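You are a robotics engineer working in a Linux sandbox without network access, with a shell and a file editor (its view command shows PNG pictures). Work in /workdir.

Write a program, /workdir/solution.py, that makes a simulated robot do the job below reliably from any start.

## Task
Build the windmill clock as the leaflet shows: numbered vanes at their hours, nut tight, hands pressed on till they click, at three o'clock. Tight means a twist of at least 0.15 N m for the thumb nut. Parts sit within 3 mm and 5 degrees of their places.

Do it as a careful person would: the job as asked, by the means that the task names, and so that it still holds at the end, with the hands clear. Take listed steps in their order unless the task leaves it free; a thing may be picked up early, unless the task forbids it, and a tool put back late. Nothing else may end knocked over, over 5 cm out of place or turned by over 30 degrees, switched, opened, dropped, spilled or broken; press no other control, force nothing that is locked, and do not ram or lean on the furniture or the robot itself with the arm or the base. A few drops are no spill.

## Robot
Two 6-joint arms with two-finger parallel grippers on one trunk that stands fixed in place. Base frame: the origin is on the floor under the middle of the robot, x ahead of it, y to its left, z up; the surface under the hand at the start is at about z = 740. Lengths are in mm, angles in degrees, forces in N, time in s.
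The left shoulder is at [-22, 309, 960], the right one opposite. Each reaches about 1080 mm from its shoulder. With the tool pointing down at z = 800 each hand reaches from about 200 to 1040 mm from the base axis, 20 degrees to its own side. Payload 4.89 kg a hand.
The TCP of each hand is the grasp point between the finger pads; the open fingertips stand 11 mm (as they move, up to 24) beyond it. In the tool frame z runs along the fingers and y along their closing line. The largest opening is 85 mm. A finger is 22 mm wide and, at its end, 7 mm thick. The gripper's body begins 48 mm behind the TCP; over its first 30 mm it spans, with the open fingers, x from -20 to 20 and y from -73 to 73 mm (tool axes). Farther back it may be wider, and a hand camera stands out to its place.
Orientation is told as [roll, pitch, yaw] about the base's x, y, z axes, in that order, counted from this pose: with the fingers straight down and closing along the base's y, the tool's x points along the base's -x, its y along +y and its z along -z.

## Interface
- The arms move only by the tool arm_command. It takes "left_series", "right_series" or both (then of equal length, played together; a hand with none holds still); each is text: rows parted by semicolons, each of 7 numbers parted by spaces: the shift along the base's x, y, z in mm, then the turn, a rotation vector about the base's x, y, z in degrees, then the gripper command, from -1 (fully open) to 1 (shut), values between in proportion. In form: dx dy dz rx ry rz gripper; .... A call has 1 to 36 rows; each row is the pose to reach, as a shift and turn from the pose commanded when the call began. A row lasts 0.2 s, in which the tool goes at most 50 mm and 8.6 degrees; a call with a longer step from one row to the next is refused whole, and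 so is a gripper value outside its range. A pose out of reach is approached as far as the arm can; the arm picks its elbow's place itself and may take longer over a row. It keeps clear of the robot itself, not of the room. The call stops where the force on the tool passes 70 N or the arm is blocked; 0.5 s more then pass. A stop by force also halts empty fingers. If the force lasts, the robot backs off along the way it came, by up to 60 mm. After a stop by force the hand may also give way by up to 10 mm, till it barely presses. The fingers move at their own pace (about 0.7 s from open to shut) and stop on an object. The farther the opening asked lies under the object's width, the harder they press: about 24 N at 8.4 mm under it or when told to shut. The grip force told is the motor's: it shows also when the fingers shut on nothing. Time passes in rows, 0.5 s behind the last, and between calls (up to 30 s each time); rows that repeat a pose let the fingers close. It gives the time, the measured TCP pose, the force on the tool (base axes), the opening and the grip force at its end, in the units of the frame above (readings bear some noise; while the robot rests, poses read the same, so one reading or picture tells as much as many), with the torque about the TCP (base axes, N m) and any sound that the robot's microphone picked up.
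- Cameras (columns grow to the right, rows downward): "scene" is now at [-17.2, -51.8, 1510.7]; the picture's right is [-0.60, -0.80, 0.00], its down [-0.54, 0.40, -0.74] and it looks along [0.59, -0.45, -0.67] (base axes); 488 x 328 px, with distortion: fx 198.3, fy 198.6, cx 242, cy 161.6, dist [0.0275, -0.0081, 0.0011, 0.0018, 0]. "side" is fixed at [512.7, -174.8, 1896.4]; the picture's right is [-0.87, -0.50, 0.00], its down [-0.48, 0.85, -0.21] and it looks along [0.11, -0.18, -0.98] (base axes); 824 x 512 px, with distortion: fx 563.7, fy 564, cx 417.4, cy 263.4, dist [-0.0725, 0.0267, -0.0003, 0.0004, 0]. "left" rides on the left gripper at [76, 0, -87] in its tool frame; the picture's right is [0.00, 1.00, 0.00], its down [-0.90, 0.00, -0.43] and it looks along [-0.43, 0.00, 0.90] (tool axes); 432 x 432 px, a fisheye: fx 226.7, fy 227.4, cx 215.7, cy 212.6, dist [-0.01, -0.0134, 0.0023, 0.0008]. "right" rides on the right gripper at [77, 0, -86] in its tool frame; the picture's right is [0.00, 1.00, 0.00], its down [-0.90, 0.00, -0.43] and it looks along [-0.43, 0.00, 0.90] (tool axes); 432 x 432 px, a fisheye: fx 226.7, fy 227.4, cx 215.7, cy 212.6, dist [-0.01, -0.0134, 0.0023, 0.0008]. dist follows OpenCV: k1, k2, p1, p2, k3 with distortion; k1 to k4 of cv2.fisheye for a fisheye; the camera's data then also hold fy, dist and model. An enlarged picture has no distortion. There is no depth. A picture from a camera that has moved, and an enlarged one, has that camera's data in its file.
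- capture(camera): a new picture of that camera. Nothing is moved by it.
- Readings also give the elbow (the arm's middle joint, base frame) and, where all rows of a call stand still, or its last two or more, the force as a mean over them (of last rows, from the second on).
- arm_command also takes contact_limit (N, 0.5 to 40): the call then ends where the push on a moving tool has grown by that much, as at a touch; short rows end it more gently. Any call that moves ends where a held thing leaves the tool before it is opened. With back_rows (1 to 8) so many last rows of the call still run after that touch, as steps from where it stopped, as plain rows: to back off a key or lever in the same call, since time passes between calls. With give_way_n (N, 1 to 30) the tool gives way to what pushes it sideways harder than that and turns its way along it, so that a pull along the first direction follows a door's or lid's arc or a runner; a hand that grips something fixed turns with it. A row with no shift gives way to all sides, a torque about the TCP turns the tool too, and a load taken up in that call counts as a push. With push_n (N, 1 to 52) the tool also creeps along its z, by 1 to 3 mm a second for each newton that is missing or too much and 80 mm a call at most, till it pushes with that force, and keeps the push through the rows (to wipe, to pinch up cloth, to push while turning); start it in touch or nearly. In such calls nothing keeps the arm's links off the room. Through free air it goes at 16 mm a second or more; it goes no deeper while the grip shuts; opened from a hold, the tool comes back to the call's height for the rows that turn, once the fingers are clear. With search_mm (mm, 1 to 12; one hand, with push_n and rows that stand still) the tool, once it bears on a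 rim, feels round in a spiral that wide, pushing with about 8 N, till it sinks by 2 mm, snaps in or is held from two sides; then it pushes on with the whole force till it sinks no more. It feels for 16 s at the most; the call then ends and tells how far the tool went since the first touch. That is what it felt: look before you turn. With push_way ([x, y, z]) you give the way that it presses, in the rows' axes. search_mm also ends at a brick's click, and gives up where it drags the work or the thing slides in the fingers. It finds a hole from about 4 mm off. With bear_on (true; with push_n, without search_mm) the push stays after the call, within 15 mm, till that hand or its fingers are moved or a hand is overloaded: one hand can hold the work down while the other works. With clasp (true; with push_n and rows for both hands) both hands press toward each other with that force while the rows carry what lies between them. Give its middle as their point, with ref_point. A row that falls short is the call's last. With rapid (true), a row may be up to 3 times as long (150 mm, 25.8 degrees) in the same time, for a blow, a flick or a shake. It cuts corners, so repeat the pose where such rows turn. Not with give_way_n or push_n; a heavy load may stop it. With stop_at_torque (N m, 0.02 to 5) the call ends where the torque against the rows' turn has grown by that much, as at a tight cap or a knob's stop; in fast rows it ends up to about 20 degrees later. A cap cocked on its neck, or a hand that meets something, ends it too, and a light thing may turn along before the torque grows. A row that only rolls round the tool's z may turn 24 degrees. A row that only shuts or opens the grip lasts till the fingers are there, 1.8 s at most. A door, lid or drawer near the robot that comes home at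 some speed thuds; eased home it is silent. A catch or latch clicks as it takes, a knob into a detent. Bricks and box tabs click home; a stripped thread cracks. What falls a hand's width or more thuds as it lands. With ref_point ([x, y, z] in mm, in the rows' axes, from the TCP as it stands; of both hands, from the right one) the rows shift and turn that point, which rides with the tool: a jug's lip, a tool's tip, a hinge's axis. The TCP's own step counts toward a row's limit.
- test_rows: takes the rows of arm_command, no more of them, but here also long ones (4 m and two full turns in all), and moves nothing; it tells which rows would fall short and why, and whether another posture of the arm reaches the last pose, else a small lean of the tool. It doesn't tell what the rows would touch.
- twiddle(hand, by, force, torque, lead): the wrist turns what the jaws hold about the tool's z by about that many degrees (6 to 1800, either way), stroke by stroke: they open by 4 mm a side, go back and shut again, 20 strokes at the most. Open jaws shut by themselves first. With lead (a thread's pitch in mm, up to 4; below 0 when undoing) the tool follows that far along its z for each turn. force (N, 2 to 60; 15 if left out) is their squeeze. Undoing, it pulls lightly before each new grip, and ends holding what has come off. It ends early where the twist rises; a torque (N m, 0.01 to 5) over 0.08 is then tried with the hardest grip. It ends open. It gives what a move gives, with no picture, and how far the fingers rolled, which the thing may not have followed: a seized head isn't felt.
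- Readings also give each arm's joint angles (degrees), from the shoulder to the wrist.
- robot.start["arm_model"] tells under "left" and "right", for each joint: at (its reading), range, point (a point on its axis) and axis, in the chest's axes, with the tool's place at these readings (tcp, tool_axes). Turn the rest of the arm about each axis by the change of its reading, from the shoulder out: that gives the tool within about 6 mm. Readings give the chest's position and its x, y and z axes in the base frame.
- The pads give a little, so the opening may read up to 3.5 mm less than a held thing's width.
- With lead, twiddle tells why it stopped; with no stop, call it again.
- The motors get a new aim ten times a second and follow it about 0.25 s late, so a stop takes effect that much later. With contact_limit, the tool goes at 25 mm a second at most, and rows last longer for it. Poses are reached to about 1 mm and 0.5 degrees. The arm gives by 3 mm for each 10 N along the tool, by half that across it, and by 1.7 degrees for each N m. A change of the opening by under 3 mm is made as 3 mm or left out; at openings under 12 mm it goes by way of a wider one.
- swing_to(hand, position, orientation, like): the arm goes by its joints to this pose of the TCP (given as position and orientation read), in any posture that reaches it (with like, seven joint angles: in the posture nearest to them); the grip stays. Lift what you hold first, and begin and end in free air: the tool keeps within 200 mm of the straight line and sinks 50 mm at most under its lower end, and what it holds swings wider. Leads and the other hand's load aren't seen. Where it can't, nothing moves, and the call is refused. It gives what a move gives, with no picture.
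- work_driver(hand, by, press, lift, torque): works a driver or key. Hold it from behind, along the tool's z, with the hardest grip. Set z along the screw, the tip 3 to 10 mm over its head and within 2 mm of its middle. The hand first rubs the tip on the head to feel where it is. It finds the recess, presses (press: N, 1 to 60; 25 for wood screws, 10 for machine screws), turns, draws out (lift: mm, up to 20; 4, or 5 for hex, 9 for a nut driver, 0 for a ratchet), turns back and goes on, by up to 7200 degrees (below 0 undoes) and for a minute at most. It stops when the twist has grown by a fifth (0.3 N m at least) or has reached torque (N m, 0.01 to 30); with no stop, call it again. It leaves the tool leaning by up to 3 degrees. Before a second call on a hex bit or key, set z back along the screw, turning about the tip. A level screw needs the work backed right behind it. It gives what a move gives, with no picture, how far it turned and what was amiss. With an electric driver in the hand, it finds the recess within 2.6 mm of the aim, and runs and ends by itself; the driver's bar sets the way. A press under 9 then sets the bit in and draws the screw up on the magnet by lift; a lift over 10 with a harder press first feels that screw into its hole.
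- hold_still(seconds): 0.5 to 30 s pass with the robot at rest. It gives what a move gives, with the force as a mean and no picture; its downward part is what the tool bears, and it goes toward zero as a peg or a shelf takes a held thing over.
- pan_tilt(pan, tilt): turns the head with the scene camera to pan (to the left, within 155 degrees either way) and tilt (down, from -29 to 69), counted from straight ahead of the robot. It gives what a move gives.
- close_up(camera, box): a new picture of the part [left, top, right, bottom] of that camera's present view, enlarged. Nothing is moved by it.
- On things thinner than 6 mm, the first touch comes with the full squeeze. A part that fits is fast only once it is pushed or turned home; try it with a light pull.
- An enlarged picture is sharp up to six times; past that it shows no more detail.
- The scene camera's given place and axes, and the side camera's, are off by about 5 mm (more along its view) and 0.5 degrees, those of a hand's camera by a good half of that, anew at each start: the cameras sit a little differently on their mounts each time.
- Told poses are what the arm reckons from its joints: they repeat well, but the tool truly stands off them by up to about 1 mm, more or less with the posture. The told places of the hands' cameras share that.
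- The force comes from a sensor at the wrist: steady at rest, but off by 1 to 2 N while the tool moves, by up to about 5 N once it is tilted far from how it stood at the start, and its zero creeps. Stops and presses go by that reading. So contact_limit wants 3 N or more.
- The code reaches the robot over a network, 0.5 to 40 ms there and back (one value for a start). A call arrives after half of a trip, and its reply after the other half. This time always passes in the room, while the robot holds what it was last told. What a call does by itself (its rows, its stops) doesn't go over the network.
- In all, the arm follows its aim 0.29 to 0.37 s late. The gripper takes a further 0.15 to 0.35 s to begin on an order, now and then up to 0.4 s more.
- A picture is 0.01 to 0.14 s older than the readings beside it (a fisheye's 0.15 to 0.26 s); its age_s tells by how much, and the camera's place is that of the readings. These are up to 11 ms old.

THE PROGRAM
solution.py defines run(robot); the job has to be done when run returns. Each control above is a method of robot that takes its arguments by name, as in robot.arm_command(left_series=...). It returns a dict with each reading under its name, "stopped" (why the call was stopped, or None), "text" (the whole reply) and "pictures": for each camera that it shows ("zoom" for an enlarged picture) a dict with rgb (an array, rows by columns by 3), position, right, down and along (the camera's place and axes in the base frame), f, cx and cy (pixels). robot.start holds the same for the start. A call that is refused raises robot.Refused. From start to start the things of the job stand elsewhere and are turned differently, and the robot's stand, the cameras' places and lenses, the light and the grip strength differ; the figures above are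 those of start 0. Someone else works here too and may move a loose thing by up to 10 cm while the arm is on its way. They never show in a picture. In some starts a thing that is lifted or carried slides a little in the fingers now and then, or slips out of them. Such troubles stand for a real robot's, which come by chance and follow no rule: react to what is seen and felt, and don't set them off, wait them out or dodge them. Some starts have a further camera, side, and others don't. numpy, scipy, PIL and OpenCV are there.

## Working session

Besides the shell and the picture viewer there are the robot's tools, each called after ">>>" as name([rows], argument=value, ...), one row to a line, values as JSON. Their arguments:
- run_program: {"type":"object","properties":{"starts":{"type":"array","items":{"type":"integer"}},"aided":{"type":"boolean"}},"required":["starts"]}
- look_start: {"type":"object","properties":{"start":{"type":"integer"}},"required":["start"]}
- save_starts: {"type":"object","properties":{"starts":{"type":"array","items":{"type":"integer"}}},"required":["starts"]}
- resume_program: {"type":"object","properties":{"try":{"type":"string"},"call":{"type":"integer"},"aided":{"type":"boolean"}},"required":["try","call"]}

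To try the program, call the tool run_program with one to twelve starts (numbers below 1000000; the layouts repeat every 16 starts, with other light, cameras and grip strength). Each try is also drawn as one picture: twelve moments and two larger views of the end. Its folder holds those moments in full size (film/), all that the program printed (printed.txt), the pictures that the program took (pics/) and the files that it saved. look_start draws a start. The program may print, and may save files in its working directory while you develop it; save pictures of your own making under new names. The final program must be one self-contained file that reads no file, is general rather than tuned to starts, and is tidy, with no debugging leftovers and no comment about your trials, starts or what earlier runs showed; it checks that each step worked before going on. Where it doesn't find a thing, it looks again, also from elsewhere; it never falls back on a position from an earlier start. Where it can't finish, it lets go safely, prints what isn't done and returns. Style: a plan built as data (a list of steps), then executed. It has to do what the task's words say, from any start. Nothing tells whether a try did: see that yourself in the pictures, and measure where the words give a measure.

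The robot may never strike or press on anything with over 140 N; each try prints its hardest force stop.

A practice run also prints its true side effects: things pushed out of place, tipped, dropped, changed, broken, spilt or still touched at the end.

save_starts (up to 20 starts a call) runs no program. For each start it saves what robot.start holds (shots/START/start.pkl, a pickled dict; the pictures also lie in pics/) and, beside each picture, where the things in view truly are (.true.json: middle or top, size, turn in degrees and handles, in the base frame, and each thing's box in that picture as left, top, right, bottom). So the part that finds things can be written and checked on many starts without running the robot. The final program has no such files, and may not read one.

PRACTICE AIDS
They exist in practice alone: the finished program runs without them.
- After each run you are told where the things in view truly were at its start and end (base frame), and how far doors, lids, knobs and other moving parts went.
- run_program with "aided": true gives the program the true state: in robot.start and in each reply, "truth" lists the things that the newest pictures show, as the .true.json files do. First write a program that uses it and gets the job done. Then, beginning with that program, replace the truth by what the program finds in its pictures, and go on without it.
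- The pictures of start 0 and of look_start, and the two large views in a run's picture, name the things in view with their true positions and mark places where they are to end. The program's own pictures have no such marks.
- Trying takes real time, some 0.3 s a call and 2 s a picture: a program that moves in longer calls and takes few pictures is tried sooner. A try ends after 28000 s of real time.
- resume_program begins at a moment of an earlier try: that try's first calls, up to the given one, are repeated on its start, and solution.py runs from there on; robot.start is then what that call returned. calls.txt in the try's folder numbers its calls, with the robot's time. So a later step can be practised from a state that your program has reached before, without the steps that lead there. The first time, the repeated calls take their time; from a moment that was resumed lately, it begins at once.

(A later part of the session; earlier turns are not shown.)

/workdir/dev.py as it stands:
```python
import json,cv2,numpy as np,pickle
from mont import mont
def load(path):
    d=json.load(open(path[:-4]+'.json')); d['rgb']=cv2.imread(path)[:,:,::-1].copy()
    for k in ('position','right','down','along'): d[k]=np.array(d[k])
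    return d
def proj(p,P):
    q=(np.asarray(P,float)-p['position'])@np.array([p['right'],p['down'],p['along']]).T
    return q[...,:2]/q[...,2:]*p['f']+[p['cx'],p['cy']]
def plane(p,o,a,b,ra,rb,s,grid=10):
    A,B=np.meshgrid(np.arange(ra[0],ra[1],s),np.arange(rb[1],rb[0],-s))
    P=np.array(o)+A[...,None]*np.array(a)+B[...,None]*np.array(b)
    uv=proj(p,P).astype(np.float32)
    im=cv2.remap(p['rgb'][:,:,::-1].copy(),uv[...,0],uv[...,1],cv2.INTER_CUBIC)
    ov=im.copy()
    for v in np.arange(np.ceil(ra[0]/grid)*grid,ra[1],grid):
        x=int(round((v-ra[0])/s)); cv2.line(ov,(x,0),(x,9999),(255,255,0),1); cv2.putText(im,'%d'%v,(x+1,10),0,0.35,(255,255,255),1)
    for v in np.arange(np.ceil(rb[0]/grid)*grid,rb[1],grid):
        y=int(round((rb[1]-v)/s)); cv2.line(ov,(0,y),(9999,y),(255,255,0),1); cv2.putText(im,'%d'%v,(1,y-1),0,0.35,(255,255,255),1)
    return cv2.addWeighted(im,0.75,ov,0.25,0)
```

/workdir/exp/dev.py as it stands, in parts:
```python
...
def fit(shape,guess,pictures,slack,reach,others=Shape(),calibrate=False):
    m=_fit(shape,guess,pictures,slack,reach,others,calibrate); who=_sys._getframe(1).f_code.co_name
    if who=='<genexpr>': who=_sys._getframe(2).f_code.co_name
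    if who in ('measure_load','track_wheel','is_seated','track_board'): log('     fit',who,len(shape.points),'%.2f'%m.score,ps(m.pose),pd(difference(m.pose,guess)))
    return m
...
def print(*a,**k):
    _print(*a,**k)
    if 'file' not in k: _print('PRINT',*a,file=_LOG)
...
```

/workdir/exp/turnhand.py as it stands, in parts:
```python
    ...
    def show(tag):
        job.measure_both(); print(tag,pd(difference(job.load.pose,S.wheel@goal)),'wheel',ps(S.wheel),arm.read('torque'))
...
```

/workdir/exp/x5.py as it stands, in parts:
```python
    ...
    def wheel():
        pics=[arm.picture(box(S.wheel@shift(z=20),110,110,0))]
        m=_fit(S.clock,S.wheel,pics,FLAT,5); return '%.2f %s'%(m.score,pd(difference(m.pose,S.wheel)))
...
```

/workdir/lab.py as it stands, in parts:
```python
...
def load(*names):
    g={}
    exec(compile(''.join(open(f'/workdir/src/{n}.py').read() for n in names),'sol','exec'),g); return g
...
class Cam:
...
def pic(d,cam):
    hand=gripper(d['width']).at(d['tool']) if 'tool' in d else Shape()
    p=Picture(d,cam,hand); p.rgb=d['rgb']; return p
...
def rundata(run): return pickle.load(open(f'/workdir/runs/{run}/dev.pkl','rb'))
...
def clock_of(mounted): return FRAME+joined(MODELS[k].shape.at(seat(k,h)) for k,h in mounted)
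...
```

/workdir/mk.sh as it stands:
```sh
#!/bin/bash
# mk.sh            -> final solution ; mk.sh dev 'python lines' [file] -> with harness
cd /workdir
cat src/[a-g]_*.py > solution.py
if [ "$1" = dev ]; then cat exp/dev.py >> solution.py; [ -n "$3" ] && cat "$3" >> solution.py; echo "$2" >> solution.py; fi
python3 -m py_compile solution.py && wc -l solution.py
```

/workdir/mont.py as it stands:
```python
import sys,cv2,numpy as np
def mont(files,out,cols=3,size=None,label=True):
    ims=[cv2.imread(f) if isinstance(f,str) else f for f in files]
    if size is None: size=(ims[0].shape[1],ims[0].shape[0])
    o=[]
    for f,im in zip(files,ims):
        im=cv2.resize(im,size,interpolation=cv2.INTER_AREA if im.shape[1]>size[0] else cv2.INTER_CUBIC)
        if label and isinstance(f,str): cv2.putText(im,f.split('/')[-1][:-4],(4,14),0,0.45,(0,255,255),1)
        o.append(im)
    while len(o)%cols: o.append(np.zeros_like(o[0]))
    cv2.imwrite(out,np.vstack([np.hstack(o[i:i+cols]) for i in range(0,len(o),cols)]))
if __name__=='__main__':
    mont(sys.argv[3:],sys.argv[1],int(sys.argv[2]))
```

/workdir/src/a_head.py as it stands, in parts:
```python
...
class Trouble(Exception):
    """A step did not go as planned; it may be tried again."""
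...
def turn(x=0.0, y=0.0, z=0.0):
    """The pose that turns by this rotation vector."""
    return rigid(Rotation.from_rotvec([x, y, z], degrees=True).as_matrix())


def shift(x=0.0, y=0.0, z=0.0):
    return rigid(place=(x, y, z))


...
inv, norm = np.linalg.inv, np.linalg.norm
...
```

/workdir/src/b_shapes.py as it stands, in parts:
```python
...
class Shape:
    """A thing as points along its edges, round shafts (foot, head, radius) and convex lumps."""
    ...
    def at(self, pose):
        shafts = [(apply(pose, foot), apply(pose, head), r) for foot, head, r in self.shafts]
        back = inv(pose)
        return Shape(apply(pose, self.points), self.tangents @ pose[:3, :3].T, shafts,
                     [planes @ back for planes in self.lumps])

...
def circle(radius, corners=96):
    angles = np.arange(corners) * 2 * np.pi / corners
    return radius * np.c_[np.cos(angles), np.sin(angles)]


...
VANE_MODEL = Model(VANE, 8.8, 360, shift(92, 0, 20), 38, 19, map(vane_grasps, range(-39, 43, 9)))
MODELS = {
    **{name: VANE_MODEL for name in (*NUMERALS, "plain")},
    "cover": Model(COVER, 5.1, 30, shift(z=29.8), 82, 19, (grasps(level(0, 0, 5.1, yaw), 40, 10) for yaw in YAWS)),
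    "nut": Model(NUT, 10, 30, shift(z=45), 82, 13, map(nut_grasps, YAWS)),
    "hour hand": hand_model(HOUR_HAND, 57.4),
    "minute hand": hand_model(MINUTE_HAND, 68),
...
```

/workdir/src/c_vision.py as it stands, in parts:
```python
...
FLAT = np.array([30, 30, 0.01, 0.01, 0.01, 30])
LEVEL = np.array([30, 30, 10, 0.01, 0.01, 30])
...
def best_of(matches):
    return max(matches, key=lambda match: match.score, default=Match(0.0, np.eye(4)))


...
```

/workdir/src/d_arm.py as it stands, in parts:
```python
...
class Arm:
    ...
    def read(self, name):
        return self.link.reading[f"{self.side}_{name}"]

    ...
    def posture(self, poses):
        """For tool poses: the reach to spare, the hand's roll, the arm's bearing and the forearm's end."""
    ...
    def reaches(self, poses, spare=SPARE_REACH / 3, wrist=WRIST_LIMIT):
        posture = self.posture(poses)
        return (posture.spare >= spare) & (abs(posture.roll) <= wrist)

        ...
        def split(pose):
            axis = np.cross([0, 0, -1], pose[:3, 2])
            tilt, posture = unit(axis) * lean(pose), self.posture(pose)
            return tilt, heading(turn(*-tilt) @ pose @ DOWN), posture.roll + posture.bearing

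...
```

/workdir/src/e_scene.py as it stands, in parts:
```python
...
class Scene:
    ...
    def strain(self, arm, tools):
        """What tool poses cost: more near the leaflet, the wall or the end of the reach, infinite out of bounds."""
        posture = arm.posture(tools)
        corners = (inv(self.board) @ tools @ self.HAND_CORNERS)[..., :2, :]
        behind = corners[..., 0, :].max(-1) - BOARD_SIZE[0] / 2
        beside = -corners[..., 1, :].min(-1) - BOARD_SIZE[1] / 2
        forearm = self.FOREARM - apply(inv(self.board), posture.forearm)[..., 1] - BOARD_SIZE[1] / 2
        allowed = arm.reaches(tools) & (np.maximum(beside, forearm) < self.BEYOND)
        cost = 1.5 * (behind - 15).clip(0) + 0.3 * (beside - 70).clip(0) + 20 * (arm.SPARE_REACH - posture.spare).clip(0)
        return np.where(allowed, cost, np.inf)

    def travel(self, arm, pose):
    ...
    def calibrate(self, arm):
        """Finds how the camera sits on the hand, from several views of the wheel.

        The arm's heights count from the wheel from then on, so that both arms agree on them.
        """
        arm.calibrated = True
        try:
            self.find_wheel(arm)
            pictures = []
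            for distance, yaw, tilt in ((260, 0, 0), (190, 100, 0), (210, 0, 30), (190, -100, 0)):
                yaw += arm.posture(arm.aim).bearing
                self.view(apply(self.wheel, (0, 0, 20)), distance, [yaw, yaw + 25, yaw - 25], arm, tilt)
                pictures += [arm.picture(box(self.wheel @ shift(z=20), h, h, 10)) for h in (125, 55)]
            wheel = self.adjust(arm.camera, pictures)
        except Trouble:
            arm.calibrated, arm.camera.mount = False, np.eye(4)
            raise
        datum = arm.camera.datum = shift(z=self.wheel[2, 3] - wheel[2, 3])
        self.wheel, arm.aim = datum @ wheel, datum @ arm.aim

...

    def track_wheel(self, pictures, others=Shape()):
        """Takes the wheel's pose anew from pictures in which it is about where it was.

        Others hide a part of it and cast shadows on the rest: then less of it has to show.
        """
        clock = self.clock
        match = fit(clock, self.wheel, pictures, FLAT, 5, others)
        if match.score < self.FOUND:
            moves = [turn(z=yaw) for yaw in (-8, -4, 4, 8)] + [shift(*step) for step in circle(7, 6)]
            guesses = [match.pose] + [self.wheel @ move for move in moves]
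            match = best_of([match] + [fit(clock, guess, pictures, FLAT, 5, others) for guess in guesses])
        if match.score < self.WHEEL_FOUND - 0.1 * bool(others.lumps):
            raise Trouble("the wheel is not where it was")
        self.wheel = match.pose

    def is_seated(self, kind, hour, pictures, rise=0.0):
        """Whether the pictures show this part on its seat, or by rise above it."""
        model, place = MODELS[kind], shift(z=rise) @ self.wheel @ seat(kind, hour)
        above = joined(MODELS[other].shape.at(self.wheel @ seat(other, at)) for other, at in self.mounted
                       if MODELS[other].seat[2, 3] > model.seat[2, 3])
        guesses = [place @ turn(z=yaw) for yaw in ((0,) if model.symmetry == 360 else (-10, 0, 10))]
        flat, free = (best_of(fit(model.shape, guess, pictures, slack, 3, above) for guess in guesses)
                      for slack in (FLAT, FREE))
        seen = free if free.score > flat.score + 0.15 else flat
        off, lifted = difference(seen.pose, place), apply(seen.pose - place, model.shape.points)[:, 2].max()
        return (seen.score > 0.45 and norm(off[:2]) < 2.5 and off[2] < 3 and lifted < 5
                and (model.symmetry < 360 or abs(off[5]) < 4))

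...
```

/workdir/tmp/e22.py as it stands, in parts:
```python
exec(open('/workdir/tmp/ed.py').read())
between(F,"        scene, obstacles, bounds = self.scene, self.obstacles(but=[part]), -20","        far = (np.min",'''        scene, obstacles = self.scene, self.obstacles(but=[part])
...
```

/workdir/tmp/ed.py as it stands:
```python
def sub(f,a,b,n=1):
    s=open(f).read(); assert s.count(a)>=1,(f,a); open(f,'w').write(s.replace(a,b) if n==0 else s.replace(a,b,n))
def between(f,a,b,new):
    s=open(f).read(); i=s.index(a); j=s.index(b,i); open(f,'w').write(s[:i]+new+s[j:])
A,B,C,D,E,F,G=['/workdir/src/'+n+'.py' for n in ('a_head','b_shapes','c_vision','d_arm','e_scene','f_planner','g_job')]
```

```bash
cd /workdir; cat > tmp/x.py <<'EOF'
from lab import *
R=sum((pickle.load(open(f'/workdir/tmp/zs{k}.pkl','rb')) for k in (0,1)),[])
V=[r for r in R if MODELS[r['kind']] is VANE_MODEL and r['wl'][0]>0.4 and r['ll'][0]>0.5]
print(len(R),len(V))
def q(x): return np.percentile(x,[1,10,50,90,99,100]).round(2)
dw=np.array([(r['wl'][1]-r['wf'][1])[:3,3] for r in V]); dl=np.array([(r['ll'][1]-r['lf'][1])[:3,3] for r in V])
print('wheel dz',q(dw[:,2]),'dxy',q(norm(dw[:,:2],axis=1)))
print('load dz',q(dl[:,2]),'dxy',q(norm(dl[:,:2],axis=1)))
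print('rel dz',q((dl-dw)[:,2]),'dxy',q(norm((dl-dw)[:,:2],axis=1)))
print('corr',np.corrcoef(dw[:,2],dl[:,2])[0,1])
print('score gain wheel',q([r['wl'][0]-r['wf'][0] for r in V]),'load',q([r['ll'][0]-r['lf'][0] for r in V]))
# scatter of wheel xy between successive pictures
for key in ('wf','wl'):
    d=[norm((a[key][1]-b[key][1])[:2,3]) for a,b in zip(V,V[1:]) if a['run']==b['run'] and a['cam']==b['cam']]
    d=np.array(d); print(key,q(d[d<6]))
import collections
by=collections.defaultdict(list)
for r,w,l in zip(V,dw,dl): by[r['run'],r['cam']].append((w[2],l[2]))
for k,v in by.items():
    v=np.array(v); print(k,len(v),v.mean(0).round(2),v.std(0).round(2))
for r,w,l in zip(V,dw,dl):
    if norm((w-l)[:2])>1.5: print(r['run'],r['call'],r['n'],w.round(1),l.round(1),[round(r[k][0],2) for k in ('wf','wl','lf','ll')])
EOF
python3 < tmp/x.py
```

```text
741 493
wheel dz [-1.07 -0.67 -0.38 -0.1   0.18  0.55] dxy [0.   0.05 0.14 0.34 0.79 3.01]
load dz [-1.1  -0.82 -0.35  0.27  0.83  1.2 ] dxy [0.   0.03 0.13 0.28 0.47 1.85]
rel dz [-0.76 -0.39  0.03  0.67  1.33  1.65] dxy [0.01 0.05 0.19 0.42 0.79 2.95]
corr 0.22938868640376245
score gain wheel [-0.    0.    0.01  0.05  0.14  0.24] load [-0.01 -0.    0.01  0.06  0.16  0.59]
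wf [0.04 0.12 0.38 0.89 1.41 2.66]
wl [0.05 0.11 0.32 0.81 1.19 1.61]
('049_start176', 'right') 15 [-0.24 -0.37] [0.18 0.39]
('049_start192', 'right') 14 [-0.31 -0.25] [0.19 0.24]
('049_start195', 'left') 12 [-0.3  -0.32] [0.26 0.36]
('049_start195', 'right') 4 [-0.33 -0.43] [0.09 0.24]
('049_start199', 'left') 10 [-0.31 -0.42] [0.22 0.49]
('049_start199', 'right') 5 [-0.59 -0.22] [0.18 0.08]
('049_start203', 'left') 8 [-0.29 -0.48] [0.23 0.33]
('049_start203', 'right') 6 [-0.24 -0.23] [0.11 0.43]
('049_start206', 'left') 11 [-0.17 -0.15] [0.29 0.41]
('049_start206', 'right') 3 [-0.86 -0.47] [0.27 0.41]
('050_start208', 'right') 13 [-0.45 -0.41] [0.09 0.4 ]
('050_start212', 'left') 11 [-0.27 -0.21] [0.11 0.36]
('050_start216', 'left') 10 [-0.4  -0.33] [0.2  0.37]
('050_start216', 'right') 3 [-0.35 -0.48] [0.14 0.39]
('050_start218', 'right') 14 [-0.35 -0.08] [0.16 0.48]
('050_start221', 'left') 10 [-0.34 -0.29] [0.14 0.3 ]
('050_start221', 'right') 3 [-0.07 -0.46] [0.23 0.13]
('050_start225', 'left') 8 [-0.51 -0.2 ] [0.31 0.51]
('050_start225', 'right') 3 [-0.36 -0.21] [0.08 0.47]
('052_start224', 'right') 12 [-0.45 -0.3 ] [0.25 0.33]
('052_start242', 'left') 11 [-0.41 -0.58] [0.23 0.36]
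('052_start250', 'right') 18 [-0.52 -0.4 ] [0.17 0.41]
('052_start258', 'left') 13 [-0.28 -0.38] [0.1  0.22]
('052_start272', 'right') 16 [-0.35 -0.36] [0.2  0.32]
('052_start304', 'right') 12 [-0.42 -0.39] [0.23 0.34]
('049_start191', 'left') 8 [-0.42 -0.24] [0.22 0.33]
('049_start191', 'right') 4 [-0.58 -0.41] [0.06 0.22]
('049_start193', 'left') 10 [-0.44 -0.57] [0.12 0.56]
('049_start193', 'right') 5 [-0.2  -0.15] [0.24 0.11]
('049_start197', 'left') 12 [-0.33 -0.46] [0.34 0.31]
('049_start197', 'right') 1 [-0.17 -0.01] [0. 0.]
('049_start202', 'right') 17 [-0.29  0.06] [0.17 0.4 ]
('049_start205', 'left') 8 [-0.34 -0.44] [0.17 0.27]
('049_start205', 'right') 4 [-0.15 -0.09] [0.2  0.12]
('049_start207', 'left') 9 [-0.36 -0.39] [0.2  0.38]
('049_start207', 'right') 3 [-0.4  -0.52] [0.03 0.24]
('050_start210', 'left') 12 [-0.48 -0.46] [0.23 0.41]
('050_start210', 'right') 1 [-0.32 -0.16] [0. 0.]
('050_start214', 'left') 8 [-0.4  -0.23] [0.18 0.27]
('050_start214', 'right') 3 [-0.21 -0.16] [0.38 0.39]
('050_start217', 'left') 12 [-0.31 -0.33] [0.24 0.41]
('050_start217', 'right') 1 [-0.28 -0.01] [0. 0.]
('050_start220', 'left') 11 [-0.52 -0.54] [0.19 0.16]
('050_start222', 'left') 9 [-0.29 -0.31] [0.17 0.41]
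('050_start222', 'right') 5 [-0.64 -0.19] [0.03 0.59]
('050_start227', 'left') 12 [-0.44 -0.27] [0.16 0.34]
('050_start227', 'right') 6 [-0.49 -0.4 ] [0.1  0.33]
('052_start240', 'right') 14 [-0.45 -0.32] [0.2  0.57]
('052_start246', 'left') 10 [-0.45 -0.36] [0.27 0.33]
('052_start246', 'right') 4 [-0.63 -0.77] [0.02 0.29]
('052_start256', 'right') 12 [-0.42  0.01] [0.35 0.51]
('052_start262', 'left') 10 [-0.46 -0.27] [0.14 0.46]
('052_start262', 'right') 4 [-0.39 -0.1 ] [0.19 0.31]
('052_start288', 'right') 19 [-0.69 -0.14] [0.49 0.61]
('052_start320', 'right') 14 [-0.43 -0.09] [0.16 0.46]
050_start210 63 1 [ 0.   0.3 -0.6] [-0.1 -1.9 -0.9] [np.float64(0.53), np.float64(0.59), np.float64(0.29), np.float64(0.87)]
052_start288 199 10 [-2.4 -0.5 -1.6] [-0.4 -0.1 -0.9] [np.float64(0.54), np.float64(0.74), np.float64(0.65), np.float64(0.7)]
052_start288 202 10 [-3.  -0.6 -1.8] [-0.1 -0.  -0.1] [np.float64(0.53), np.float64(0.72), np.float64(0.81), np.float64(0.82)]
```

```bash
cd /workdir; cat > tmp/e23.py <<'EOF'
exec(open('/workdir/tmp/ed.py').read())
between(E,"    def track_wheel(self","    def is_seated(self",'''    def track_wheel(self, pictures, others=Shape()):
        """Takes the wheel's pose anew from pictures in which it is about where it was.

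        Others hide a part of it and cast shadows on the rest: then less of it has to show.
        It stands on the board, unless the pictures plainly show that the arm errs in height here.
        """
        clock, start = self.clock, shift(z=self.board[2, 3] - self.wheel[2, 3]) @ self.wheel
        match = fit(clock, start, pictures, FLAT, 5, others)
        if match.score < self.FOUND:
            moves = [turn(z=yaw) for yaw in (-8, -4, 4, 8)] + [shift(*step) for step in circle(7, 6)]
            guesses = [match.pose] + [start @ move for move in moves]
            match = best_of([match] + [fit(clock, guess, pictures, FLAT, 5, others) for guess in guesses])
        afloat = fit(clock, match.pose, pictures, LEVEL, 5, others)
        if afloat.score > match.score + 0.12 and abs((afloat.pose - start)[2, 3]) < 3:
            match = afloat
        if match.score < self.WHEEL_FOUND - 0.1 * bool(others.lumps):
            raise Trouble("the wheel is not where it was")
        self.wheel = match.pose

''')
sub(E,"datum = arm.camera.datum = shift(z=self.wheel[2, 3] - wheel[2, 3])","datum = arm.camera.datum = shift(z=self.board[2, 3] - wheel[2, 3])")
EOF
python3 tmp/e23.py; cat > tmp/x.py <<'EOF'
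from lab import *
import os,sys
part=int(os.environ['PART'])
runs=sorted(r.split('/')[-1] for r in glob.glob('/workdir/runs/05[02]_*')+glob.glob('/workdir/runs/049_*'))
n=0
for run in runs[part::2]:
    D=rundata(run)
    files=sorted(glob.glob(f'/workdir/runs/{run}/pics/*_zoom.png'),key=lambda f:int(f.split('/')[-1].split('_')[0]))[-len(D['meta']):]
    for m,f in zip(D['meta'],files):
        if not m['tag'].startswith(('measure_load','look_at_seat','amiss')): continue
        d=dict(m); d['rgb']=cv2.imread(f)[:,:,::-1].copy(); p=pic(d,Cam(d['mount'],d['datum']))
        oth=Shape()
        if d['load']:
            kind,hold=d['load']; sh=MODELS[kind].shape; oth=sh.at(fit(sh,d['tool']@hold,[p],FLAT,5).pose)
        elif m['tag'].startswith('look') and d['loose']: oth=MODELS[d['loose'][-1][0]].shape.at(d['loose'][-1][1])
        clock=clock_of(d['mounted']); n+=1
        wf=fit(clock,d['wheel'],[p],FLAT,5,oth); wl=fit(clock,wf.pose,[p],LEVEL,5,oth)
        if wl.score>wf.score+0.12: print(run,d['call'],m['tag'][:12],len(d['mounted']),'%.2f %.2f'%(wf.score,wl.score),(wf.pose-d['wheel'])[:3,3].round(1),(wl.pose-d['wheel'])[:3,3].round(1))
print(n)
EOF
(PART=0 python3 < tmp/x.py &  PART=1 python3 < tmp/x.py; wait)
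```

```text
050_start217 72 measure_load 1 0.46 0.61 [ 0.6 -0.2 -0. ] [ 0.6  0.3 -0.9]
052_start256 74 measure_load 2 0.46 0.60 [-1.1  0.4 -0. ] [-0.7 -0.  -1.1]
052_start288 81 measure_load 3 0.43 0.55 [ 0.6  0.5 -0. ] [ 0.2  0.2 -1.1]
052_start288 89 look_at_seat 3 0.49 0.61 [ 0.1  0.  -0. ] [-0.4 -0.5 -1.3]
052_start288 199 measure_load 10 0.54 0.74 [ 2.1  0.7 -0. ] [-0.2  0.2 -1.6]
052_start288 202 measure_load 10 0.53 0.72 [ 0.9  0.3 -0. ] [-2.1 -0.3 -1.8]
052_start288 207 look_at_seat 10 0.64 0.76 [-0.6 -0.3 -0. ] [-2.9 -0.8 -1.7]
052_start288 275 measure_load 10 0.50 0.75 [-0.   0.1 -0. ] [-0.7  0.1 -1.4]
052_start288 280 look_at_seat 10 0.62 0.78 [ 0.9 -0.2 -0. ] [-0.2 -0.4 -1.4]
679
052_start242 77 measure_load 2 0.51 0.66 [-0.2  0.9 -0. ] [ 0.5  0.9 -1. ]
052_start250 152 measure_load 7 0.64 0.76 [-0.4 -0.1 -0. ] [ 0.4  0.  -0.9]
700
```

```bash
cd /workdir; awk 'length>120 {print FILENAME": "FNR": "length}' src/*.py; ./mk.sh dev ''
```

```text
src/e_scene.py: 62: 121
1952 solution.py
```

```bash
cd /workdir; cat > tmp/e24.py <<'EOF'
exec(open('/workdir/tmp/ed.py').read())
sub(E,"""        allowed = arm.reaches(tools) & (np.maximum(beside, forearm) < self.BEYOND)
        cost = 1.5 * (behind - 15).clip(0) + 0.3 * (beside - 70).clip(0) + 20 * (arm.SPARE_REACH - posture.spare).clip(0)
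        return np.where(allowed, cost, np.inf)
""","""        allowed = arm.reaches(tools) & (np.maximum(beside, forearm) < self.BEYOND)
        stretched = 20 * (arm.SPARE_REACH - posture.spare).clip(0)
        return np.where(allowed, 1.5 * (behind - 15).clip(0) + 0.3 * (beside - 70).clip(0) + stretched, np.inf)
""")
EOF
python3 tmp/e24.py; awk 'length>120 {print FILENAME": "FNR": "length}' src/*.py; ./mk.sh dev ''
```

```text
1952 solution.py
```

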